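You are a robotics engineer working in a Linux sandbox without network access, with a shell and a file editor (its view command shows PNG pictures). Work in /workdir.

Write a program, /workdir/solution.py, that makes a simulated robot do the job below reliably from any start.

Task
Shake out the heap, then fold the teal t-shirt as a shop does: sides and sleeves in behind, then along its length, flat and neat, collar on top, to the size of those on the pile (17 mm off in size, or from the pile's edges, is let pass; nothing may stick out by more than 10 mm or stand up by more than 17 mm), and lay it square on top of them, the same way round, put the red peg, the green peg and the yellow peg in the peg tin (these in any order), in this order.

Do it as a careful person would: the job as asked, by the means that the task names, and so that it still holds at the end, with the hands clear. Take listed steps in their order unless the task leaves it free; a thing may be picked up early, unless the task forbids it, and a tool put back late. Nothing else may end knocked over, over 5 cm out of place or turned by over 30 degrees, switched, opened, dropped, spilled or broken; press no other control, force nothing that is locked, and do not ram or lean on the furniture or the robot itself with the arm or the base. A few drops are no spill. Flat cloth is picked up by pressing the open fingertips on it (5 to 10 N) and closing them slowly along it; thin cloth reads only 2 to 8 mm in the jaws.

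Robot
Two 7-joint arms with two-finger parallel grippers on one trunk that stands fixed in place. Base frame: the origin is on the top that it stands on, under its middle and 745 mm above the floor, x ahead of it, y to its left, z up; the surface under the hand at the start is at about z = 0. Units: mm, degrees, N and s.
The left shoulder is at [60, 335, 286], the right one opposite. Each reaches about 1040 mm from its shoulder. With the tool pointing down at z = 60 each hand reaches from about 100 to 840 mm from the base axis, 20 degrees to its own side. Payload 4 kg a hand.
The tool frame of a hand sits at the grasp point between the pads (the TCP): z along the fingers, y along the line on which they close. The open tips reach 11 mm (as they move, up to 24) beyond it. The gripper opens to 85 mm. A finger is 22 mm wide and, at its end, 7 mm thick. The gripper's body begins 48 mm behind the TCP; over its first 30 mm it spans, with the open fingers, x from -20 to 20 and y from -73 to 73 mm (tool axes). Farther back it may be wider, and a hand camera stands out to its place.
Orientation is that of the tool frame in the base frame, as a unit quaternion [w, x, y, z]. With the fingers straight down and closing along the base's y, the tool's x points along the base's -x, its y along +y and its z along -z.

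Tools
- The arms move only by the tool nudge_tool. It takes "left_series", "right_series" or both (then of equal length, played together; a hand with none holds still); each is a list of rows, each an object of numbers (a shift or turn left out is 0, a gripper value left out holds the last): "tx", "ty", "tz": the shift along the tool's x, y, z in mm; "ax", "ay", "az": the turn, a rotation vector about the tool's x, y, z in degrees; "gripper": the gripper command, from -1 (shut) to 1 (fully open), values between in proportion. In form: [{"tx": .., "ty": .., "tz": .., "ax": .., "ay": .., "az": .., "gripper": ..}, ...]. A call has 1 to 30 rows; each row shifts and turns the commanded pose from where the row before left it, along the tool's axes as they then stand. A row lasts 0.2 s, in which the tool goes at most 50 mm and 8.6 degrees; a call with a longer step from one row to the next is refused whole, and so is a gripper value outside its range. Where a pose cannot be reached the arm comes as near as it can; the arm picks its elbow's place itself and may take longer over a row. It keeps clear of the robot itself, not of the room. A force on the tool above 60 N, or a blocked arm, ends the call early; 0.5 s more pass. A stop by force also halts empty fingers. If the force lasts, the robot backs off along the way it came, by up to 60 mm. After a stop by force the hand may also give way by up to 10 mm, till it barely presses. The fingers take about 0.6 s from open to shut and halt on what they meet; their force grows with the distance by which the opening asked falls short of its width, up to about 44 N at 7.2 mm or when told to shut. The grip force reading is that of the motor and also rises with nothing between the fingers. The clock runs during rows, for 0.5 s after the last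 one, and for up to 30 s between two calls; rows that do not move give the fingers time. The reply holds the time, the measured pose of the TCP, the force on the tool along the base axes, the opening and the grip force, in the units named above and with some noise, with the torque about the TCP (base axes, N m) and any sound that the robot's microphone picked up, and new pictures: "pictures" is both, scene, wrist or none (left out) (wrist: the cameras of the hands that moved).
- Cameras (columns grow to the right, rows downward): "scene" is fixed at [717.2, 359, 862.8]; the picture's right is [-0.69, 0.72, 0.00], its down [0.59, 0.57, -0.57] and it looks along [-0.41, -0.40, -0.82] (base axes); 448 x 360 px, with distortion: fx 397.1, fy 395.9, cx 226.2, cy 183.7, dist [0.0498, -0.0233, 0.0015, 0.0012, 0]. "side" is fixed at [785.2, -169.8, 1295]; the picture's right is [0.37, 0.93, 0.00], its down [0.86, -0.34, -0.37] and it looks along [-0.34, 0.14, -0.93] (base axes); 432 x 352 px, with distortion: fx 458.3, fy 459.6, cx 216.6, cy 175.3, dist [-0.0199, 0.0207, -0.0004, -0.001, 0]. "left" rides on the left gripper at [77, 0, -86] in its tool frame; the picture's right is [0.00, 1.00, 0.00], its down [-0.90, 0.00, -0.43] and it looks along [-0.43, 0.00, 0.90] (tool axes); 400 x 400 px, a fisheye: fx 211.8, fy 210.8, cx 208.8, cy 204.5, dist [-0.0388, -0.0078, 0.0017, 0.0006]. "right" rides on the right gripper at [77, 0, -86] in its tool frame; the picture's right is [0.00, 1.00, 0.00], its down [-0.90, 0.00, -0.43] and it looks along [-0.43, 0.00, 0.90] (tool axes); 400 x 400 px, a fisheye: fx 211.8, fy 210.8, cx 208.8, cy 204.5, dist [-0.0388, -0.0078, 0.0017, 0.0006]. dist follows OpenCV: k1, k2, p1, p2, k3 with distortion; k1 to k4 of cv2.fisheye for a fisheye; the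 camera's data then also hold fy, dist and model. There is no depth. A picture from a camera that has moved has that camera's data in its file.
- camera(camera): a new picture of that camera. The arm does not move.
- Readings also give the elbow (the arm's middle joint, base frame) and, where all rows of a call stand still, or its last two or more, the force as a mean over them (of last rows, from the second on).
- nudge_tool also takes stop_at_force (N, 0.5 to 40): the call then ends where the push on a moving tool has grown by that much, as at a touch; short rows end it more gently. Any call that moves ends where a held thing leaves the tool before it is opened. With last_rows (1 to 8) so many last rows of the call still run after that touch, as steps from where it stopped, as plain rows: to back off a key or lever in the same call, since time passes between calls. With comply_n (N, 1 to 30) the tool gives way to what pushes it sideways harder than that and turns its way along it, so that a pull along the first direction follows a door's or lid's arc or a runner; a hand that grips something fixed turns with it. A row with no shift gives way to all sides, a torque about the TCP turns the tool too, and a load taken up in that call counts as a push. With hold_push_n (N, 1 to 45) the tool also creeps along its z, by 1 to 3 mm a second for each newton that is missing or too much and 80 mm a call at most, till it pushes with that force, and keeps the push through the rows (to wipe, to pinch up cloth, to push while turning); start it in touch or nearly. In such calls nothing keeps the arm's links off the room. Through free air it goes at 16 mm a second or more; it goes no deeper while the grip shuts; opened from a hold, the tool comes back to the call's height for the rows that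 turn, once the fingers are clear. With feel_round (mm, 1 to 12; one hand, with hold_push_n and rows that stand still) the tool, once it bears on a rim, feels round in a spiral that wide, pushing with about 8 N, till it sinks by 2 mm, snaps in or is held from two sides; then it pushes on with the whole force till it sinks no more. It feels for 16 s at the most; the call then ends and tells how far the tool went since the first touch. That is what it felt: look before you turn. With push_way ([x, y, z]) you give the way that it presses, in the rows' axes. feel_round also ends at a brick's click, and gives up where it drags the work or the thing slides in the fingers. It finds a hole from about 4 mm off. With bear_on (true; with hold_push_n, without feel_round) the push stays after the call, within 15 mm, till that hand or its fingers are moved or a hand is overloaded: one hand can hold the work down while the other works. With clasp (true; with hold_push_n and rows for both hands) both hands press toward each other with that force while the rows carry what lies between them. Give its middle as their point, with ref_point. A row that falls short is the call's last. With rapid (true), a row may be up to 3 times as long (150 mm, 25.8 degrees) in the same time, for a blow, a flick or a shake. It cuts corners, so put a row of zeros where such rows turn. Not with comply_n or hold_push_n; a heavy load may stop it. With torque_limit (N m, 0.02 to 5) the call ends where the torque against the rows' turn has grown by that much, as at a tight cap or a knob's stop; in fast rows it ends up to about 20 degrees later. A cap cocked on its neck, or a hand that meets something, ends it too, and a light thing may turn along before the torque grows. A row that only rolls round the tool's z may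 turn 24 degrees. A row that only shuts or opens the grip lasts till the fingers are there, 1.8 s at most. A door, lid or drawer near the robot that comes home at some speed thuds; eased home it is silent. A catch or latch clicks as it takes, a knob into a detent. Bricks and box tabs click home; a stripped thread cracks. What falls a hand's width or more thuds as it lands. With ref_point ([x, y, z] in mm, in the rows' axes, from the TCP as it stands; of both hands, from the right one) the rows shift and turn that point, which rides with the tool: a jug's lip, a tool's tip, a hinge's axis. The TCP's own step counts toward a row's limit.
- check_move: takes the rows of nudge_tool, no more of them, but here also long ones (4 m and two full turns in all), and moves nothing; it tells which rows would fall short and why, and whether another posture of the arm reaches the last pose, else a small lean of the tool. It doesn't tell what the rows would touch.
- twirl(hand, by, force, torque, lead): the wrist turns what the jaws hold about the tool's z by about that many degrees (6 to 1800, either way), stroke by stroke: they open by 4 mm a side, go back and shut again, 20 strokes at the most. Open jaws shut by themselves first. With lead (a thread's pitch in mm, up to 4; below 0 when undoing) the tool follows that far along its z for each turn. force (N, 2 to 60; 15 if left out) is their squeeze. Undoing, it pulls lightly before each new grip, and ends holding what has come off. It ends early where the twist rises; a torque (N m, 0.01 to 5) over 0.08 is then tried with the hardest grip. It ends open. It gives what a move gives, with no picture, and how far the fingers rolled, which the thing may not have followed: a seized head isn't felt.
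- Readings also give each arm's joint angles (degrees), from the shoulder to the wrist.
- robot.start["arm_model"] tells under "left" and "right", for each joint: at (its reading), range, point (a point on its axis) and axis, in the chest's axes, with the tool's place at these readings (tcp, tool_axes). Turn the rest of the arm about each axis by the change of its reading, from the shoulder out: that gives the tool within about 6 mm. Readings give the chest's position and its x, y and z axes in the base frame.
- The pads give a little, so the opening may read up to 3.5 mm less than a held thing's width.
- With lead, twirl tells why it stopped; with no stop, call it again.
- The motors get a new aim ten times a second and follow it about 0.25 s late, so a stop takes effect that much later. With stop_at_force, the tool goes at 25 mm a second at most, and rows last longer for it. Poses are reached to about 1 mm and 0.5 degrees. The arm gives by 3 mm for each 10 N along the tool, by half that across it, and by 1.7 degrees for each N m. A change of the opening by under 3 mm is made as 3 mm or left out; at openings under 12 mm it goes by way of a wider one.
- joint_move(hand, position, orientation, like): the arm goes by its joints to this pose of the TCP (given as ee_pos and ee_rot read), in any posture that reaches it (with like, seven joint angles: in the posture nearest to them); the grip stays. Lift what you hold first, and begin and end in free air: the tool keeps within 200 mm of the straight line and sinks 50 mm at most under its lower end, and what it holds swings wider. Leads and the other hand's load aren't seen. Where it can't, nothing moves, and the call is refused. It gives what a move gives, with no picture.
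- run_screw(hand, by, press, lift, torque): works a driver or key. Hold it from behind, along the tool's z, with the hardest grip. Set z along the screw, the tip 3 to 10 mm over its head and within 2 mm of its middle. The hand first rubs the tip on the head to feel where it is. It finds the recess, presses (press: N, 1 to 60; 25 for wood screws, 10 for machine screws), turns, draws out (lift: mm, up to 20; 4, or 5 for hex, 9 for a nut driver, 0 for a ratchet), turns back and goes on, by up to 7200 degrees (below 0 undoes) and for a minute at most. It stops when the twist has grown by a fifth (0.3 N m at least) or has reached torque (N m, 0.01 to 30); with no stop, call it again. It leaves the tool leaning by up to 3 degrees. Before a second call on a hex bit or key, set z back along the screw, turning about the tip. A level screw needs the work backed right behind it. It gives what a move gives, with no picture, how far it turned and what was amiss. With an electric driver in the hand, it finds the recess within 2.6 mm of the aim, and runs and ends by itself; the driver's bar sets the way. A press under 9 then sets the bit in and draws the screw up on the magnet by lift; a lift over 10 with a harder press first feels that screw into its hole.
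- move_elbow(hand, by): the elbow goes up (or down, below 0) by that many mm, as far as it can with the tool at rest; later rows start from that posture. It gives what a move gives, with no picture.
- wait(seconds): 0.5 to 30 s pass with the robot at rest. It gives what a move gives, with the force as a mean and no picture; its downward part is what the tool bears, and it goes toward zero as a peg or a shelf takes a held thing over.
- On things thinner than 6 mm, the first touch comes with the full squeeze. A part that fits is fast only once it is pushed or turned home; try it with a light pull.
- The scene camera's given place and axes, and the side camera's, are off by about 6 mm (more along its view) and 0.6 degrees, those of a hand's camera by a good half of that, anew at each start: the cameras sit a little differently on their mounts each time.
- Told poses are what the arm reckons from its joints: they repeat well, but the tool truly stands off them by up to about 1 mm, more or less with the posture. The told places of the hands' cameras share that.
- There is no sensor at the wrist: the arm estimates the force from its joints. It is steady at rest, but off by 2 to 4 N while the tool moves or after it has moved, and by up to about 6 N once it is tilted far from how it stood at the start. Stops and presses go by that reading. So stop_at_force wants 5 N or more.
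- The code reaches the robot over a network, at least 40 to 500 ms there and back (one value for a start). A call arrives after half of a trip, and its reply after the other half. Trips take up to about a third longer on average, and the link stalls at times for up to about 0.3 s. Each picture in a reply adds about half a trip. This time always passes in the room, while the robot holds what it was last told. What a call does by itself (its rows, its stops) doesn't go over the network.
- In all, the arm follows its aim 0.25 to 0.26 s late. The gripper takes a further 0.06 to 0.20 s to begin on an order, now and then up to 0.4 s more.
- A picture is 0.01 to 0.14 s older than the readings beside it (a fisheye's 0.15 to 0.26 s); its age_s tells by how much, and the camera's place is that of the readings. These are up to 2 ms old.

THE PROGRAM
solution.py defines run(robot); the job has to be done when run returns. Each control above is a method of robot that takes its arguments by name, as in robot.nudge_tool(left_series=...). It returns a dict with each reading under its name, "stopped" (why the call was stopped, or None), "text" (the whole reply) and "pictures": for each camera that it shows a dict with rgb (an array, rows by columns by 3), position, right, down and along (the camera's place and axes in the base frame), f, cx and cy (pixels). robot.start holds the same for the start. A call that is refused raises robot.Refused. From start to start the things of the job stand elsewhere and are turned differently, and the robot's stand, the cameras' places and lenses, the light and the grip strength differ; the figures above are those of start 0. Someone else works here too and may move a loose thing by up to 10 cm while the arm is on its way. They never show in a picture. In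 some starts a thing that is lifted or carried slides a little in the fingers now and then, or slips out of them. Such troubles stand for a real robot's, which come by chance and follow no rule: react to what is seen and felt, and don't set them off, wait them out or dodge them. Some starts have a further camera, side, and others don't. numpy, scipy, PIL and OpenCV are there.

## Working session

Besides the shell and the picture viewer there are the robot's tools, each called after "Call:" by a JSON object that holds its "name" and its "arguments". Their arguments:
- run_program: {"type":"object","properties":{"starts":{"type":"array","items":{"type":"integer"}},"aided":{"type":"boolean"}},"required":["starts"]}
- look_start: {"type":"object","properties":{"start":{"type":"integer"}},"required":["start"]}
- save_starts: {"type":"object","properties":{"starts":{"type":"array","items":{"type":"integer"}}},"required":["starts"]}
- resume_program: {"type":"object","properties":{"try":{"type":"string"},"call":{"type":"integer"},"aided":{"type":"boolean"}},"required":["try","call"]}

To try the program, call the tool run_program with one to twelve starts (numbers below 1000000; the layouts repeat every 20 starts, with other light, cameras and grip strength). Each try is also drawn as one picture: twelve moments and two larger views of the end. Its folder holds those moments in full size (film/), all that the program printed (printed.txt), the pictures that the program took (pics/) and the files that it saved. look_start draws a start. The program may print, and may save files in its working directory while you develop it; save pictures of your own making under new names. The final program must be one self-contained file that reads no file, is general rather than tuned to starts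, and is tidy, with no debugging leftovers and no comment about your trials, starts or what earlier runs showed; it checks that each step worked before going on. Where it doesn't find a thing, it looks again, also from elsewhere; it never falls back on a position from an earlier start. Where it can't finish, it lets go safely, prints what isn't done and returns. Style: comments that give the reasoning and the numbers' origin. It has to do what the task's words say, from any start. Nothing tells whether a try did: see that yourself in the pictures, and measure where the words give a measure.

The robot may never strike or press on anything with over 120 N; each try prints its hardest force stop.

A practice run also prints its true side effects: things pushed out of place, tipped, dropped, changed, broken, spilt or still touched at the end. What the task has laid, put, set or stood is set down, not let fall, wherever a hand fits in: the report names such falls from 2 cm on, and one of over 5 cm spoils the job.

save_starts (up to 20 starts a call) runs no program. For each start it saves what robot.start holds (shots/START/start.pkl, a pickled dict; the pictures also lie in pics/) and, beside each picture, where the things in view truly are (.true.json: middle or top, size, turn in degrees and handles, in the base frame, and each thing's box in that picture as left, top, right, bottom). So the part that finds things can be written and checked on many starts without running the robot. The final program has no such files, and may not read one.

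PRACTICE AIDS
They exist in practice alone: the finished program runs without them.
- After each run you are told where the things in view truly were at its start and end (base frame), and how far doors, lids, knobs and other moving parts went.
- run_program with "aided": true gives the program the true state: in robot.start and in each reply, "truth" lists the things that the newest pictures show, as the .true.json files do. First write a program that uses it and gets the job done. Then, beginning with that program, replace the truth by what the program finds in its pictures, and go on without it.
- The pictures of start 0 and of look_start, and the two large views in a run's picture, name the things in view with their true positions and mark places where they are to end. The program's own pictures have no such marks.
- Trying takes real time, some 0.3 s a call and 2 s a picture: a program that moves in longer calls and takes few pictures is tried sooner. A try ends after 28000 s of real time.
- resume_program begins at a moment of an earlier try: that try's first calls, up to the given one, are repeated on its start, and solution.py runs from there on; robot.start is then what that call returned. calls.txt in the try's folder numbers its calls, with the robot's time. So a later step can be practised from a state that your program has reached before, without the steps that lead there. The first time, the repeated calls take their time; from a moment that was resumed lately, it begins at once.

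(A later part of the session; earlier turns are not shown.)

```bash
cd /workdir && ls && wc -l src/* dev/* && cat src/a_geometry.py src/b_arms.py
```

```text
dev
pics
runs
shots
solution.py
src
start0
view
  142 src/a_geometry.py
  103 src/b_arms.py
  279 src/c_vision.py
   57 src/d_table.py
  118 src/e_cloth.py
  202 src/f_open.py
  164 src/g_fold.py
   18 src/h_job.py
    2 dev/build.sh
   26 dev/cam0.py
   16 dev/e1.py
   49 dev/e2.py
  110 dev/e3.py
   25 dev/e4.py
   34 dev/fake.py
   34 dev/fin.py
   63 dev/harness.py
   26 dev/lays.py
    3 dev/lg.sh
   82 dev/lib0.py
   22 dev/mont.py
   11 dev/reach.py
   16 dev/rows.py
   16 dev/sheet.py
 1618 total
import cv2
import numpy as np
from scipy import ndimage, optimize
from scipy.spatial.transform import Rotation

HANDS = ('left', 'right')
SIDE = {'left': 1, 'right': -1}
PEGS = ('red', 'green', 'yellow')

# The shirt as it measures when it lies open (mm, from the middle of its hem).
WIDTH = 316.0        # across the body
LENGTH = 422.0       # to the two points of the neck
NECK = 55.0          # from the middle line to each of them
SLOPE = 0.47         # fall of the shoulders beyond them


class Trouble(Exception):
    """A step did not work; the message says which."""


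# ---------------------------------------------------------------- geometry

def unit(v):
    v = np.asarray(v, float)
    return v / (np.linalg.norm(v) + 1e-9)


def way(degrees):
    return np.array([np.cos(np.radians(degrees)), np.sin(np.radians(degrees))])


def bearing(v):
    return float(np.degrees(np.arctan2(v[1], v[0])))


def wrap(degrees, period=360.0, middle=0.0):
    return (degrees - middle + period / 2) % period - period / 2 + middle


def turned(points, degrees):
    c, s = way(degrees)
    return np.asarray(points, float) @ np.array([[c, s], [-s, c]])


def pose(xy, z, heading=0.0, lean=(0.0, 0.0)):
    """A hand pose as six numbers that can be blended linearly.

    heading is the side of the tool on which the camera sits (the jaws close
    across it); lean is the way and angle by which the fingers leave the
    vertical. Blending headings never winds the wrist through its limit.
    """
    return np.array([xy[0], xy[1], z, heading, lean[0], lean[1]], float)


def attitude(p):
    return (Rotation.from_rotvec([p[5], -p[4], 0], degrees=True)
            * Rotation.from_euler('xz', [180, p[3]], degrees=True))


def pointing(p):
    return attitude(p).apply([0, 0, 1])


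def shifted(p, dx=0.0, dy=0.0, dz=0.0):
    return p + np.array([dx, dy, dz, 0, 0, 0])


def tip_reach(opening):
    """How far the fingertips stand beyond the TCP: they swing on 57 mm links,
    from the given 11 mm when open to 24 mm when shut."""
    return np.sqrt(57.15 ** 2 - (opening / 2 - 5.3) ** 2) - 32.4


def strain(hand, poses):
    """How far poses lie outside the arm's comfortable range (0 inside it).

    From the arm model: upper arm 421, forearm 314, wrist to TCP 310 mm. The
    elbow's limits keep the wrist 245 to 735 mm from the shoulder, the wrist
    bends by 117 degrees at most, and it rolls by 175 either way.
    """
    poses = np.atleast_2d(poses)
    angle = np.linalg.norm(poses[:, 4:], axis=1, keepdims=True) + 1e-9
    tool = np.c_[poses[:, 4:] / angle * np.sin(np.radians(angle)), -np.cos(np.radians(angle))]
    span = poses[:, :3] - 310 * tool - [60, 335 * SIDE[hand], 286]
    length = np.linalg.norm(span, axis=1)
    along = span / length[:, None]
    up = [0, 0, 1] - along * along[:, 2:]
    up /= np.linalg.norm(up, axis=1, keepdims=True) + 1e-9
    a = np.clip((421 ** 2 - 314 ** 2 + length ** 2) / (2 * length), 0, 421)
    forearm = span - a[:, None] * along - np.sqrt(421 ** 2 - a ** 2)[:, None] * up
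    bend = np.degrees(np.arccos(np.clip(
        (forearm * tool).sum(1) / np.linalg.norm(forearm, axis=1), -1, 1)))
    roll = abs(poses[:, 3] - np.degrees(np.arctan2(span[:, 1], span[:, 0])))
    return (np.maximum(0, length - 712) + np.maximum(0, 275 - length)
            + 3 * np.maximum(0, bend - 106) + 3 * np.maximum(0, roll - 150))


def eased(hand, p):
    """The pose with the least change of lean that the arm reaches well."""
    change = np.stack(np.meshgrid(*[np.arange(-60, 61, 3.0)] * 2), -1).reshape(-1, 2)
    poses = p + np.c_[np.zeros((len(change), 4)), change]
    return poses[np.argmin(2 * strain(hand, poses) + np.linalg.norm(change, axis=1))]


def pinch_pose(hand, xy, closing, opening, freedom=0.0, floor=0.0, then=0.0):
    """A pose with both fingertips on the floor round xy, and what it costs.

    The jaws close along the bearing closing, give or take freedom, and must
    be free to turn by then degrees afterwards. The hand may lean only about
    the line of closing, else one fingertip would lift; less far towards the
    camera's side, where the camera would meet the table.
    """
    options = []
    for slew in np.arange(-freedom, freedom + 1, 15.0):
        for heading in wrap(closing + slew + np.array([90, 270])):
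            for lean in np.arange(-30, 46, 3.0):
                c, s = way(lean)
                # The pad, 22 mm wide, lands on its corner when it leans.
                p = pose(xy - way(heading) * (tip_reach(opening) - 8) * s,
                         floor + tip_reach(opening) * c + 11 * abs(s), heading, lean * way(heading))
                wound = abs(heading + then + 25 * SIDE[hand])
                options.append(np.r_[p, abs(lean) + 0.4 * abs(slew) + 0.03 * abs(heading + then / 2)
                                     + 2 * max(0, wound - 135)])
    options = np.array(options)
    cost = options[:, 6] + 2 * strain(hand, options[:, :6])
    return options[np.argmin(cost), :6], cost.min()


class Frame:
    """Axes on the table: u along the heading, v to the left of it."""

    def __init__(self, origin, heading):
        self.origin = np.asarray(origin, float)
        self.heading = float(heading)

    def at(self, u, v):
        return self.origin + turned(np.stack(np.broadcast_arrays(u, v), -1), self.heading)

    def local(self, xy):
        return turned(np.asarray(xy)[..., :2] - self.origin, -self.heading)


# -------------------------------------------------------------------- arms

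class Arms:
    """Turns lists of poses into rows, and keeps the latest readings."""

    def __init__(self, robot):
        self.robot = robot
        self.read = robot.start
        self.goal = {}
        self.aim = {}
        for hand in HANDS:
            # The last joint reads about minus the heading, which tells its winding.
            self.goal[hand] = pose((0, 0), 0, -self.read[hand + '_joint angles'][6])
            self.resync(hand)

    def position(self, hand):
        return np.array(self.read[hand + '_ee_pos'], float)

    def rotation(self, hand):
        w, x, y, z = self.read[hand + '_ee_rot']
        return Rotation.from_quat([x, y, z, w])

    def opening(self, hand):
        return self.read[hand + '_gripper_width']

    def force(self, hand):
        return np.array(self.read[hand + '_wrist_force'], float)

    def resync(self, hand):
        """Take the measured pose as the one that the next rows start from."""
        position, rotation = self.position(hand), self.rotation(hand)
        self.aim[hand] = (position, rotation)
        tool = rotation.apply([0, 0, 1])
        lean = unit(tool[:2]) * np.degrees(np.arccos(np.clip(-tool[2], -1, 1)))
        upright = Rotation.from_rotvec([-lean[1], lean[0], 0], degrees=True) * rotation
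        heading = wrap(bearing(upright.apply([1, 0, 0])), middle=self.goal[hand][3])
        self.goal[hand] = pose(position, position[2], heading, lean)

    def repose(self, hand, p):
        """Go to p by the joints, elbow up and the wrist mid-range; by rows
        where the robot finds no way for that."""
        x, y, z, w = attitude(p).as_quat()
        try:
            self.read = self.robot.joint_move(
                hand=hand, position=p[:3].tolist(), orientation=[w, x, y, z],
                like=[25, 25, 0, 95, 0, 65, 0])
            self.goal[hand] = p
            self.resync(hand)
        except self.robot.Refused:
            self.move({hand: [p]})

    def move(self, legs, step=46.0, loaded=False, **options):
        """Play legs together: {hand: [pose or (pose, opening[, rows])]}.

        Rows add to the commanded pose, not to the measured one. In free air
        the two agree, so the measured pose is taken over to shed drift; a
        loaded hand is bent away from its command, which is then kept. Any
        stop but a touch that was asked for is raised as Trouble.
        """
        rows = {hand: [] for hand in legs}
        for i in range(max(map(len, legs.values()))):
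            now = {}
            count = 1
            for hand, path in legs.items():
                leg = path[i] if i < len(path) else self.goal[hand]
                p, opening, least = (leg + (1,))[:3] if isinstance(leg, tuple) else (leg, None, 1)
                start = self.goal[hand]
                turn = np.hypot(p[3] - start[3], np.linalg.norm(p[4:] - start[4:]))
                count = max(count, least, np.linalg.norm(p[:3] - start[:3]) / step, turn / 7.5)
                now[hand] = (start, p, opening)
            count = int(np.ceil(count))
            for hand, (start, p, opening) in now.items():
                for k in range(1, count + 1):
                    rows[hand].append(self.row(hand, start + (p - start) * k / count, opening))
                self.goal[hand] = p
        total = len(next(iter(rows.values())))
        pictures = options.pop('pictures', 'none')
        for i in range(0, total, 30):
            series = {hand + '_series': rows[hand][i:i + 30] for hand in rows}
            self.read = self.robot.nudge_tool(
                **series, **options, pictures=pictures if i + 30 >= total else 'none')
            if self.read['stopped']:
                break
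        for hand in legs:
            astray = np.linalg.norm(self.position(hand) - self.aim[hand][0]) > 12
            if not loaded or astray or self.read['stopped']:
                self.resync(hand)
        if self.read['stopped'] and 'stop_at_force' not in options:
            raise Trouble('a move stopped: %s' % self.read['stopped'])
        return self.read

    def row(self, hand, p, opening):
        position, rotation = self.aim[hand]
        shift = rotation.inv().apply(p[:3] - position)
        turn = (rotation.inv() * attitude(p)).as_rotvec(degrees=True)
        turn *= min(1.0, 8.5 / (np.linalg.norm(turn) + 1e-9))
        self.aim[hand] = (p[:3], rotation * Rotation.from_rotvec(turn, degrees=True))
        row = dict(zip(('tx', 'ty', 'tz', 'ax', 'ay', 'az'), np.r_[shift, turn].round(3).tolist()))
        if opening is not None:
            row['gripper'] = float(np.clip(opening / 42.5 - 1, -1, 1))
        return row
```

```bash
cd /workdir && cat src/c_vision.py src/d_table.py
```

```text
# ------------------------------------------------------------------ vision

CELL = 2.0                       # mm a cell of the table map, about one pixel of a top view
MAP_X = np.arange(40, 800, CELL)
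MAP_Y = np.arange(-760, 760, CELL)
MAP = np.stack(np.meshgrid(MAP_X, MAP_Y, indexing='ij'), -1)

# Hue range (degrees), least saturation and least value (of 255).
COLOURS = {
    'teal': (152, 208, 45, 18),
    'pink': (300, 346, 70, 40),
    'orange': (12, 27, 135, 70),
    'blue': (210, 245, 90, 35),
    'red': (347, 372, 110, 45),
    'green': (95, 151, 70, 35),
    'yellow': (36, 62, 135, 80),
    'print': (43, 75, 90, 90),
}


def project(picture, points):
    """Pixels of base-frame points; far outside the picture where unseen."""
    d = np.asarray(points, float) - picture['position']
    x, y, z = d @ picture['right'], d @ picture['down'], d @ picture['along']
    k = picture.get('dist', np.zeros(5))
    if picture.get('model') == 'fisheye':
        r = np.hypot(x, y) + 1e-9
        t = np.arctan2(r, z)
        gain = t * np.polyval([k[3], k[2], k[1], k[0], 1], t * t) / r
        a, b, seen = x * gain, y * gain, t < 1.1
    else:
        seen = z > np.hypot(x, y)
        x, y = x / np.where(seen, z, 1e9), y / np.where(seen, z, 1e9)
        r2 = x * x + y * y
        gain = np.polyval([k[4], k[1], k[0], 1], r2)
        a = x * gain + 2 * k[2] * x * y + k[3] * (r2 + 2 * x * x)
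        b = y * gain + k[2] * (r2 + 2 * y * y) + 2 * k[3] * x * y
    uv = np.stack([picture['f'] * a + picture['cx'],
                   picture.get('fy', picture['f']) * b + picture['cy']], -1)
    return np.where(seen[..., None], uv, -99.0)


def at_height(xy, z):
    xy = np.asarray(xy, float)
    return np.concatenate([xy, np.full(xy.shape[:-1] + (1,), float(z))], -1)


def balanced(picture):
    """The picture with its colour cast taken out, judged by the table's wood,
    whose red, green and blue stand about as 100 : 83 : 66."""
    rgb = picture['rgb']
    h, s, v = hsv(rgb)
    wood = (h > 15) & (h < 64) & (s > 35) & (s < 135) & (v > 80) & (v < 250)
    if wood.sum() < 2000:
        return picture
    gain = np.array([100, 83, 66]) / np.median(rgb[wood], axis=0)
    gain = np.clip(gain / gain.mean(), 0.85, 1.15)
    return dict(picture, rgb=np.clip(rgb * gain, 0, 255).astype(np.uint8))


def flatten(picture, z, grid=MAP):
    """The picture laid on the plane at height z, and where that is valid.

    A hand camera's own open fingers cover its picture from 0.15 rad below the
    axis on, save a gap of 0.28 rad to either side.
    """
    uv = project(picture, at_height(grid, z)).astype(np.float32)
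    u, v = uv[..., 0], uv[..., 1]
    rows, columns = picture['rgb'].shape[:2]
    valid = (u > 1) & (v > 1) & (u < columns - 2) & (v < rows - 2)
    if picture.get('model') == 'fisheye':
        below = (v - picture['cy']) / picture['f']
        aside = abs(u - picture['cx']) / picture['f']
        valid &= (below < 0.15) | ((aside < 0.26) & (below < 0.55))
    return cv2.remap(picture['rgb'], u, v, cv2.INTER_LINEAR), valid


def hsv(rgb):
    h, s, v = cv2.split(cv2.cvtColor(rgb, cv2.COLOR_RGB2HSV_FULL).astype(np.float32))
    return h * (360 / 256), s, v


def coloured(rgb, name):
    low, high, saturation, value = COLOURS[name]
    h, s, v = hsv(rgb)
    return ((h - low) % 360 <= high - low) & (s >= saturation) & (v >= value)


def wooden(rgb):
    h, s, v = hsv(rgb)
    return (h > 20) & (h < 64) & (s > 48) & (s < 138) & (v > 60)


def disc(radius):
    n = 2 * int(round(radius / CELL)) + 1
    return cv2.getStructuringElement(cv2.MORPH_ELLIPSE, (n, n))


def morph(mask, operation, radius):
    return cv2.morphologyEx(mask.astype(np.uint8), operation, disc(radius)) > 0


def largest(mask):
    labels, count = ndimage.label(mask)
    if not count:
        return mask
    return labels == 1 + np.argmax(np.bincount(labels.ravel())[1:])


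def outline(mask, grid=MAP):
    contours, _ = cv2.findContours(mask.astype(np.uint8), cv2.RETR_EXTERNAL, cv2.CHAIN_APPROX_NONE)
    c = max(contours, key=len)[:, 0]
    return grid[c[:, 1], c[:, 0]]


def signed_depth(mask):
    """How far each cell lies inside the mask (mm); below zero outside it."""
    inside, outside = (cv2.distanceTransform(m.astype(np.uint8), cv2.DIST_L2, 5) for m in (mask, ~mask))
    return (CELL * np.clip(np.where(mask, inside - 0.5, 0.5 - outside), -999, 999)).astype(np.float32)


def sample(field, xy):
    xy = np.asarray(xy, float)
    index = [(xy[..., 0] - MAP_X[0]) / CELL, (xy[..., 1] - MAP_Y[0]) / CELL]
    return ndimage.map_coordinates(field.astype(np.float32, copy=False), np.reshape(index, (2, -1)),
                                   order=1, mode='nearest').reshape(xy.shape[:-1])


def agreed(views, test):
    """Cells that pass the test in every view that shows them. What stands up
    is thrown a different way by each camera, so this keeps its footprint."""
    passed = np.logical_and.reduce([test(rgb) | ~valid for rgb, valid in views])
    return passed & np.logical_or.reduce([valid for _, valid in views])


def tealness(rgb):
    """Share of cloth in a cell, up to scale: 0 lies midway between the wood's
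    and the cloth's colour, so a blurred edge is cut at its middle."""
    r, g, b = cv2.split(rgb.astype(np.float32))
    return ((g + b) / 2 - r) / (r + g + b + 30)


class Shirt:
    """What a set of top views shows of the teal shirt."""

    def __init__(self, pictures, z=4.0):
        self.views = [flatten(p, z) for p in pictures]
        core = agreed(self.views, lambda rgb: coloured(rgb, 'teal'))
        core = largest(morph(core, cv2.MORPH_OPEN, 3))
        near = morph(core, cv2.MORPH_DILATE, 5)
        mask = core | (near & agreed(self.views, lambda rgb: tealness(rgb) > -0.02))
        # The print on the chest is yellow, and may lie on the rim of a fold.
        hull = morph(mask, cv2.MORPH_CLOSE, 50)
        self.print = hull & np.logical_or.reduce(
            [coloured(rgb, 'print') & valid for rgb, valid in self.views])
        self.print = morph(self.print, cv2.MORPH_OPEN, 3)
        mask |= hull & morph(self.print, cv2.MORPH_DILATE, 22)
        self.mask = ndimage.binary_fill_holes(largest(morph(mask, cv2.MORPH_CLOSE, 3)))
        self.area = self.mask.sum() * CELL ** 2
        if self.area:
            self.rim = outline(self.mask)
            self.middle = MAP[self.mask].mean(0)
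            self.depth = signed_depth(self.mask)

    def outward(self, xy, radius=30.0):
        """The way out of the cloth at a point of its rim."""
        close = self.mask & (np.linalg.norm(MAP - xy, axis=-1) < radius)
        return unit(xy - MAP[close].mean(0)) if close.any() else unit(xy - self.middle)

    def tips(self):
        """Corners of the outline, each with the share of cloth round it
        (0.5 on a straight edge, 0.25 at a right angle)."""
        kernel = disc(28).astype(np.float32)
        share = sample(cv2.filter2D(self.mask.astype(np.float32), -1, kernel / kernel.sum()), self.rim)
        share = ndimage.gaussian_filter1d(share, 1.5, mode='wrap')
        best = (share == ndimage.minimum_filter1d(share, 25, mode='wrap')) & (share < 0.46)
        return [(self.rim[i], share[i]) for i in np.flatnonzero(best)]

    def edge(self, start, direction, reach=330.0):
        """How far from start the cloth last ends along a direction."""
        steps = np.arange(0, reach)
        depth = sample(self.depth, start + steps[:, None] * direction)
        inside = np.flatnonzero(depth > 0)
        return steps[inside[-1]] + min(depth[inside[-1]], 1.0) if len(inside) else 0.0

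    def hem(self, expected=None):
        """The best fit of the body's lower end, a U of the hem and 150 mm of each
        side: its frame, its width and the mean miss in mm."""
        across = np.linspace(-0.46, 0.46, 15)
        up = np.linspace(15, 150, 10)

        def misses(q):
            frame = Frame(q[:2], q[2])
            rim = frame.at(np.r_[0 * across, up, up], q[3] * np.r_[across, 0 * up + 0.5, 0 * up - 0.5])
            # Nothing lies beside a hem's corners, as the sleeves do beside a fold across the chest.
            beside = frame.at(up[:4], np.array([[1], [-1]]) * (q[3] / 2 + 30))
            return np.r_[sample(self.depth, rim), np.maximum(0, sample(self.depth, beside).ravel() + 15),
                         0.5 * (q[3] - np.clip(q[3], WIDTH - 25, WIDTH + 8))]

        guesses = []
        for heading in np.arange(0, 360, 6.0):
            u, v = turned(self.rim, -heading).T
            sides = v[(u > u.min() + 25) & (u < u.min() + 130)]
            if len(sides):
                origin = turned([np.percentile(u, 6), (sides.min() + sides.max()) / 2], heading)
                guesses.append(np.r_[origin, heading, WIDTH - 10])
        if expected:
            guesses = [np.r_[expected.origin, expected.heading, WIDTH - 10]]
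        guesses.sort(key=lambda q: abs(misses(q)).mean())
        fits = [optimize.least_squares(misses, q, loss='soft_l1', f_scale=4, max_nfev=25).x for q in guesses[:4]]
        best = min(fits, key=lambda q: abs(misses(q)).mean())
        return Frame(best[:2], wrap(best[2])), best[3], abs(misses(best)).sum() / 36

    def spread_out(self, hem):
        """The best fit of the whole open shirt, sleeves aside, starting from its
        hem. Gives a frame whose u runs from the hem's middle to the neck's, and
        the worst faults in mm."""
        across = np.linspace(-0.44, 0.44, 9)
        up = np.linspace(20, 215, 9)
        out = np.array([62, 78, 94, 110, 126])
        notch = np.array([-45, -25, 0, 25, 45])

        def misses(q):
            frame, (width, length, tilt, lopsided) = Frame(q[:2], q[2]), q[3:]
            top = np.r_[out, -out, notch]
            drop = np.r_[SLOPE * (out - NECK), SLOPE * (out - NECK), 17 * (1 - (notch / NECK) ** 2)]
            u = np.r_[tilt * across, up, up, length - drop + lopsided * top / WIDTH]
            v = np.r_[width * across, 0 * up + width / 2, 0 * up - width / 2, top]
            return sample(self.depth, frame.at(u, v))

        fit = optimize.least_squares(misses, np.r_[hem.origin, hem.heading, WIDTH, LENGTH, 0, 0],
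                                     loss='soft_l1', f_scale=4, max_nfev=40)
        width, length, tilt, lopsided = fit.x[3:]
        faults = {'narrow': WIDTH - width, 'short': LENGTH - length, 'skew': max(abs(tilt), abs(lopsided)),
                  'ragged': np.sort(abs(fit.fun))[-4:].mean()}
        return Frame(fit.x[:2], wrap(fit.x[2])), faults

    def creases(self):
        """The share of the cloth, 14 mm in from its rim, on which the shading
        changes sharply: by over 1.1 % a millimetre."""
        inner = (self.depth > 14) & ~morph(self.print, cv2.MORPH_DILATE, 26)
        shares = []
        for rgb, valid in self.views:
            light = np.log(cv2.GaussianBlur(rgb[..., 1:].astype(np.float32).sum(-1), (0, 0), 1.8) + 10)
            steep = np.hypot(*np.gradient(light)) / CELL > 0.011
            if (inner & valid).any():
                shares.append(steep[inner & valid].mean())
        return float(np.mean(shares)) if shares else 1.0


def pile_top(picture, z):
    """The pink shirt's frame (at its middle, u from its collar to its fold), length and width."""
    rgb, valid = flatten(picture, z)
    mask = largest(morph(coloured(rgb, 'pink') & valid, cv2.MORPH_OPEN, 3))
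    if mask.sum() * CELL ** 2 < 25000:
        return None
    return package(ndimage.binary_fill_holes(mask))


def package(mask, heading=None):
    """Frame, length and width of a folded shirt. Its long sides give the heading;
    the collar's end is the one whose corners are cut by the shoulders."""
    rim = outline(mask)
    known = heading is not None
    if not known:
        box = cv2.boxPoints(cv2.minAreaRect(rim.astype(np.float32)))
        heading = bearing(max(box[1] - box[0], box[2] - box[1], key=np.linalg.norm))
    for _ in range(2):
        u, v = turned(rim, -heading).T
        flank = abs(u - (u.min() + u.max()) / 2) < 0.36 * np.ptp(u)
        lines = [np.polyfit(u[flank & side], v[flank & side], 1) for side in (v > v.mean(), v < v.mean())]
        heading += np.degrees(np.arctan(np.mean(lines, 0)[0]))
    middle = (u.min() + u.max()) / 2
    left, right = (np.polyval(line, middle) for line in lines)
    frame = Frame(turned([middle, (left + right) / 2], heading), heading)
    if not known and frame.local(MAP[mask]).mean(0)[0] < 0:
        frame.heading += 180
    frame.heading = wrap(frame.heading)
    return frame, np.ptp(u) + CELL, left - right + CELL


class Table:
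    """Where the top is bare, and where things stand up from it."""

    def __init__(self):
        self.bare = np.zeros(MAP.shape[:2], bool)
        self.tall = np.zeros(MAP.shape[:2], bool)
        self.known = np.zeros(MAP.shape[:2], bool)

    def update(self, pictures, shirt):
        """What the shirt hides stays as it was last seen; at first it is bare."""
        views = [flatten(p, 0) for p in pictures]
        seen = np.logical_or.reduce([valid for _, valid in views])
        bare = np.logical_or.reduce([wooden(rgb) & valid for rgb, valid in views])
        hidden = morph(shirt.mask | np.logical_or.reduce(
            [coloured(rgb, 'teal') & valid for rgb, valid in views]), cv2.MORPH_DILATE, 10)
        tall = np.zeros_like(bare)
        # The tray's rim, the pile and the tin, each laid on the plane of its top.
        for name, z in (('orange', 60), ('pink', 50), ('blue', 44)):
            tops = agreed([flatten(p, z) for p in pictures], lambda rgb: coloured(rgb, name))
            tall |= ndimage.binary_fill_holes(morph(tops, cv2.MORPH_OPEN, 8))
        for name in PEGS:
            peg = np.logical_or.reduce([coloured(rgb, name) & valid for rgb, valid in views])
            bare &= ~morph(morph(peg, cv2.MORPH_OPEN, 2), cv2.MORPH_DILATE, 4)
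        self.bare = np.where(hidden, self.bare | ~self.known, np.where(seen, bare & ~tall, self.bare))
        self.tall = np.where(seen & ~hidden, tall, self.tall)
        self.known |= seen
        free = largest(morph(morph(self.bare, cv2.MORPH_CLOSE, 2), cv2.MORPH_OPEN, 10))
        self.room = signed_depth(free)
        self.headroom = -signed_depth(self.tall)

    def cramped(self, xy, closing, opening):
        """By how many mm a hand that pinches here lacks room: for its fingertips
        on the bare top, and for its knuckles, 30 mm farther out, beside tall things."""
        frame = Frame(xy, closing)
        corners = np.array([[-1], [1]]), np.array([-11, 11])
        tips = frame.at(corners[0] * (opening / 2 + 7), corners[1])
        knuckles = frame.at(corners[0] * (opening / 2 + 30), corners[1] * 1.8)
        return max(0, 4 - sample(self.room, tips).min(), 4 - sample(self.headroom, knuckles).min())

    def lane(self):
        """The frame at the hem's middle in which the open shirt has most room,
        collar away from the robot and as well within both arms' reach as may be."""
        u = np.array([0, 25, 90, 160, 230, 260, 310, 370, LENGTH])
        v = np.array([160, 180, 160, 160, 160, 195, 205, 165, NECK])
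        rim = np.c_[np.tile(u, 3), np.r_[v, -v, 0 * v]]
        origins = np.stack(np.meshgrid(np.arange(200, 291, 5.0), np.arange(-300, 301, 3.0)), -1).reshape(-1, 2)
        options = []
        for heading in np.arange(-15, 16, 3.0):
            points = origins[:, None] + turned(rim, heading)
            room = np.minimum(sample(self.room, points), sample(self.headroom, points) - 12)
            cost = ((np.maximum(0, 26 - room) ** 2).sum(1) + 0.5 * heading ** 2
                    + 0.04 * (290 - origins[:, 0]) ** 2 + 0.006 * origins[:, 1] ** 2)
            options.append((cost.min(), heading, origins[np.argmin(cost)]))
        _, heading, origin = min(options, key=lambda option: option[0])
        return Frame(origin, heading)
```

```bash
cd /workdir && cat src/e_cloth.py src/f_open.py
```

```text
# ------------------------------------------------------------ handling cloth

class Spot:
    """A place to pinch: the point between the fingertips, the bearing out of
    the cloth along which they close, and how far that may be turned."""

    def __init__(self, xy, outward, opening=40.0, freedom=0.0, floor=0.5):
        self.xy, self.outward, self.opening = np.asarray(xy, float), outward, opening
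        self.freedom, self.floor = freedom, floor

    def pose(self, hand, then=0.0):
        return pinch_pose(hand, self.xy, self.outward, self.opening, self.freedom, self.floor, then)


class Hands:
    """Looking, pinching, carrying and letting go."""

    def __init__(self, robot):
        self.robot = robot
        self.arms = Arms(robot)
        self.table = Table()
        self.lane = None
        self.shirt = None

    def look(self, y=None, z=4.0):
        """Both hand cameras from 400 mm up: each sees the whole lane past its fingers."""
        y = self.lane.at(LENGTH / 2, 0)[1] if y is None else y
        legs = {}
        for hand in HANDS:
            now = self.arms.goal[hand]
            legs[hand] = [shifted(now, dz=max(0, 130 - now[2])),
                          (eased(hand, pose([390, y + SIDE[hand] * 135], 400)), 85)]
        pictures = self.arms.move(legs, pictures='wrist')['pictures']
        self.pictures = [balanced(pictures[hand]) for hand in HANDS]
        self.shirt = Shirt(self.pictures, z)
        self.table.update(self.pictures, self.shirt)
        return self.shirt

    def pinch(self, spots, then=0.0, pinned=False):
        """Press the open fingertips on the cloth and shut them along it.

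        Pinned, the hand moves in as the jaws shut, so that the inner finger
        stands still and the cloth behind it is not dragged.
        """
        arms = self.arms
        poses = {hand: spot.pose(hand, then)[0] for hand, spot in spots.items()}
        arms.move({hand: [(shifted(p, dz=130), spots[hand].opening), shifted(p, dz=14)]
                   for hand, p in poses.items()})
        if V.get('push'):
            arms.move({hand: [(shifted(p, dz=4), None, 2)] for hand, p in poses.items()})
            arms.move({hand: [(arms.goal[hand], None, 5)] for hand in poses}, hold_push_n=7)
            poses = {hand: arms.goal[hand] for hand in poses}
        else:
            free = {hand: arms.force(hand)[2] for hand in poses}
            arms.move({hand: [(p, None, 2)] for hand, p in poses.items()}, loaded=True)
            for hand in poses:
                # The arm gives 0.3 mm a newton; 5 to 10 N are wanted.
                push = arms.force(hand)[2] - free[hand]
                poses[hand] = shifted(poses[hand], dz=0.3 * (max(push, 0) - np.clip(push, 4, 8)))
        legs = {}
        for hand, p in poses.items():
            spot = spots[hand]
            legs[hand] = []
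            for left in (0.75, 0.5, 0.25, 0.0, 0.0):
                inward = -way(spot.outward) * (1 - left) * (spot.opening / 2 - 2) * pinned
                rise = tip_reach(left * spot.opening) - tip_reach(spot.opening)
                legs[hand].append((shifted(p, *inward, rise), left * spot.opening))
            legs[hand].append((legs[hand][-1][0], 0, 2))
        arms.move(legs, loaded=True, **({'hold_push_n': 7} if V.get('push') else {}))
        return {hand: arms.goal[hand] for hand in spots}

    def holding(self, hand):
        """Empty jaws read 0; cloth reads 2 to 8 mm, a folded shirt more."""
        return 0.8 < self.arms.opening(hand) < 22

    def release(self, hands=HANDS, opening=34):
        """Open, and draw the fingers out along themselves."""
        legs = {}
        for hand in hands:
            p = self.arms.goal[hand]
            out = shifted(p, *(-45 * pointing(p)))
            legs[hand] = [(shifted(p, dz=2), opening), (shifted(p, dz=4), None, 2), out, shifted(out, dz=45)]
        self.arms.move(legs)

    def pair(self, u, v, z, half, headings, turn=0.0, lean=0.0):
        """Poses of both hands round a point of the lane, half to each side of it.
        With turn 0 they stand abreast; lean sets the wrists apart."""
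        line = way(self.lane.heading + 90 + turn)
        return {hand: eased(hand, pose(self.lane.at(u, v) + SIDE[hand] * half * line, z,
                                       headings[hand], -SIDE[hand] * lean * line)) for hand in HANDS}

    def carry(self, path, **options):
        self.arms.move({hand: [poses[hand] for poses in path] for hand in path[0]}, **options)

    def abandon(self):
        """After a mishap: lay down in the lane whatever the hands still hold."""
        for _ in range(3):
            try:
                held = [hand for hand in HANDS if self.holding(hand)]
                low = all(self.arms.position(hand)[2] < 75 for hand in held)
                if held and not low:
                    self.arms.move({hand: [shifted(self.arms.goal[hand], dz=max(0, 330 - self.arms.goal[hand][2]))]
                                    for hand in HANDS})
                    headings = {hand: np.clip(self.arms.goal[hand][3], -90, 90) for hand in HANDS}
                    path = [self.pair(u, 0, z, 110, headings) for u, z in ((340, 500), (20, 36))]
                    if len(held) == 1:
                        side = SIDE[held[0]]
                        path = [self.pair(u, -side * 150, z, 150, headings) for u, z in ((340, 500), (20, 36))]
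                        idle = HANDS[side > 0]
                        path[1][idle] = path[0][idle]
                    self.carry(path)
                if held:
                    self.release(held)
                return
            except Trouble as trouble:
                print(trouble)


# -------------------------------------------------------- opening the shirt

class Opener(Hands):
    """Brings the shirt from any lie to open, face down, collar away."""

    def open_shirt(self):
        ends = None          # where the last two corners were laid down
        face = None          # 'front' or 'back' where it is known which lies on top
        expected = None      # where the hem was laid, if the rest is bunched behind it
        tried = []
        hems = 0
        for _ in range(V.get('passes', 14)):
            shirt = self.shirt
            try:
                hem, width, miss = shirt.hem(expected)
                frame, faults = shirt.spread_out(hem)
                whole = miss < 7 and faults['short'] < 60
                if face is None and whole:
                    face = 'front' if shirt.print.sum() * CELL ** 2 > 500 else 'back'
                flat = (whole and faults['narrow'] < 14 and faults['short'] < 14 and faults['skew'] < 25
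                        and faults['ragged'] < 11 and shirt.creases() < 0.09)
                print('lie', round(miss, 1), {k: round(v) for k, v in faults.items()}, round(shirt.creases(), 3), face, flat)
                if flat and face == 'back' and self.in_lane(frame):
                    return frame
                spots = self.hem_spots(hem, width) if miss < (14 if expected else 6.5) and hems < 5 else None
                expected = None
                if spots:
                    hems += 1
                    ends, expected = self.hem_pass(hem, spots, face)
                    face = 'back' if expected else None
                else:
                    hems, face = 0, None
                    spots = self.tip_spots(ends, tried)
                    tried = [spot.xy for spot in spots.values()]
                    ends = self.tip_pass(spots)
                    tried = []
            except Trouble as trouble:
                print(trouble)
                ends = face = expected = None
                self.abandon()
            self.look()
        raise Trouble('the shirt would not lie open')

    def in_lane(self, frame):
        ends = self.lane.local(frame.at([0, LENGTH], 0))
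        return abs(ends[:, 1]).max() < 50 and abs(ends[0, 0]) < 55

    def hem_spots(self, hem, width):
        """Across the hem, 14 mm in from each side seam, so that both layers come."""
        spots = []
        for side in (1, -1):
            u, v = hem.local(self.shirt.rim).T
            near = np.hypot(u, v - side * width / 2) < 90
            if not near.any():
                return None
            corner = np.argmax(np.where(near, side * v - u, -999))
            for inward in range(14, 45, 6):
                start = hem.at(u[corner] + 60, v[corner] - side * inward)
                edge = self.shirt.edge(start, -way(hem.heading), 90)
                spot = Spot(start - (edge - 10) * way(hem.heading), hem.heading + 180, freedom=30)
                if not self.table.cramped(spot.xy, spot.outward, spot.opening):
                    spots.append(spot)
                    break
            else:
                return None
        return spots

    def hem_pass(self, hem, spots, face):
        """Lift by the hem, shake, and lay down again.

        Laid towards the robot, the face on top stays on top if the left hand
        has the hem's left corner, and is turned under if it has the right one.
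        Where the arms would have to cross for that, the hem is first laid down
        a quarter turn on, so that the hands can change places.
        """
        options = []
        for crossed in (False, True):
            held = dict(zip(HANDS, spots[::-1] if crossed else spots))
            then = wrap(self.lane.heading - hem.heading + 180 * crossed)
            cost = sum(spot.pose(hand, then)[1] for hand, spot in held.items()) + 8 * max(0, abs(then) - 110)
            top = face if not crossed else {'front': 'back', 'back': 'front'}.get(face)
            guess = self.shirt.creases() < 0.1
            options.append((cost + (150 * (top == 'front') if face else 30 * (crossed != guess)), held, then, top))
        _, held, then, top = min(options, key=lambda option: option[0])
        turn = -90 * self.far_side() if top == 'front' else 0
        print('hem pass', round(then), top, turn)
        poses = self.pinch(held, then + turn)
        self.check_grip(2.3)
        headings = {hand: poses[hand][3] + then for hand in HANDS}
        half = WIDTH / 2 - 15
        if turn:
            self.hoist(poses, half - 4, headings)
            ends = self.lay_across(half, {hand: headings[hand] + turn for hand in HANDS}, 470)
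            return ends, Frame(np.mean(ends, 0), self.lane.heading - turn)
        self.hoist(poses, half - 4, headings)
        self.shake(half - 4, headings)
        return self.lay_along(half, headings), None

    def check_grip(self, least=0.8):
        for hand in HANDS:
            if not self.holding(hand) or self.arms.opening(hand) < least:
                raise Trouble('the %s hand has too little cloth' % hand)

    def tip_spots(self, ends, tried):
        """Two sharp corners far apart. After a lay that showed no hem, one of them
        lies well off the line by which the shirt hung, so that the next lay differs."""
        shirt = self.shirt
        found = []
        places = shirt.tips() + [(xy, 0.62) for xy in shirt.rim[::20]]
        for xy, share in places:
            outward = shirt.outward(xy)
            for bite in (14, 24):
                spot = Spot(xy - bite * outward, bearing(outward), freedom=15)
                if not self.table.cramped(spot.xy, spot.outward, spot.opening):
                    again = any(np.linalg.norm(spot.xy - old) < 12 for old in tried)
                    found.append((spot, 400 * share + bite + 60 * again, {hand: spot.pose(hand)[1] for hand in HANDS}))
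                    break
        options = []
        for left, left_cost, left_reach in found:
            for right, right_cost, right_reach in found:
                span = left.xy - right.xy
                distance = np.linalg.norm(span)
                if distance < 150 or abs(wrap(bearing(span) - 90)) > 105:
                    continue
                cost = (left_cost + right_cost + 0.7 * (left_reach['left'] + right_reach['right'])
                        - min(distance, 330) + 0.2 * abs(wrap(bearing(span) - 90)))
                if ends is not None:
                    off = abs(Frame(ends[0], bearing(ends[1] - ends[0])).local([left.xy, right.xy])[:, 1])
                    cost += -min(off.max(), 170) + 0.5 * off.min()
                options.append((cost, left, right))
        if not options:
            raise Trouble('no two corners of the shirt can be reached')
        return dict(zip(HANDS, min(options, key=lambda option: option[0])[1:]))

    def tip_pass(self, spots):
        """Lift by two corners, draw them apart till the cloth is taut, shake, lay down."""
        poses = self.pinch(spots)
        self.check_grip()
        span = poses['left'][:2] - poses['right'][:2]
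        half = np.linalg.norm(span) / 2
        headings = dict.fromkeys(HANDS, self.lane.heading)
        self.hoist(poses, half, headings)

        def pull():
            return (self.arms.force('right') - self.arms.force('left'))[:2] @ way(self.lane.heading + 90) / 2

        # No two points of the shirt lie more than 540 mm apart; it stretches by 3 mm a newton.
        while pull() < 4 and half < 265:
            half += 25 if half < 190 else 15
            self.carry([self.pair(HOIST, 0, 500, half, headings, lean=15)], loaded=True)
            self.check_grip()
        half -= 6 + np.clip(1.6 * (pull() - 2.5), 0, 20)
        print('half', half)
        self.shake(half, headings)
        if half < 180:
            return self.lay_along(half, headings)
        return self.lay_across(half, {hand: headings[hand] - 50 * self.far_side() for hand in HANDS}, 300)

    def hoist(self, poses, half, headings):
        self.carry([{hand: shifted(p, dz=45) for hand, p in poses.items()},
                    self.pair(HOIST, 0, 500, half, headings, lean=15)])
        self.check_grip()

    def shake(self, half, headings):
        self.carry([self.pair(HOIST, 0, z, half, headings, lean=15) for z in (500, 420, 520, 420, 520, 500)],
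                   step=140, rapid=True)
        self.check_grip()

    def lay_along(self, half, headings):
        """Down the lane towards the robot, as steeply as the cloth pays out, then a short drag."""
        self.carry([self.pair(LENGTH + 5, 0, 440, half, headings, lean=15), self.pair(85, 0, 60, half, headings),
                    self.pair(25, 0, 33, half, headings), self.pair(25, 0, 30, half - 3, headings)])
        return self.let_lie()

    def far_side(self):
        """The side whose hand takes the far end when the two stand in file."""
        return 1 if self.lane.at(LENGTH / 2, 0)[1] > 0 else -1

    def lay_across(self, half, headings, hanging):
        """With the hands in file, across the lane: a wide span fits the lane only so."""
        side = self.far_side()
        turn = -90 * side
        half = min(half, 232)
        u = min(LENGTH / 2 - 15, LENGTH - 10 - half) if half > 180 else 165
        first, last = (-130 * side, 135 * side) if hanging < 400 else (120 * side, -105 * side)
        halfway = {hand: headings[hand] - turn * (0.5 if hanging > 400 else 0.28) for hand in HANDS}
        self.carry([self.pair(u, first / 2, hanging + 50, half, halfway, turn / 2),
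                    self.pair(u, first, hanging + 10, half, headings, turn),
                    self.pair(u, first, abs(last - first) + 30, half, headings, turn),
                    self.pair(u, last - np.sign(last) * 20, 50, half, headings, turn),
                    self.pair(u, last, 34, half - 8, headings, turn)])
        return self.let_lie()

    def let_lie(self):
        ends = [self.arms.position(hand)[:2] for hand in HANDS]
        self.release()
        return ends


HOIST = 170.0        # how far up the lane the shirt is shaken
```

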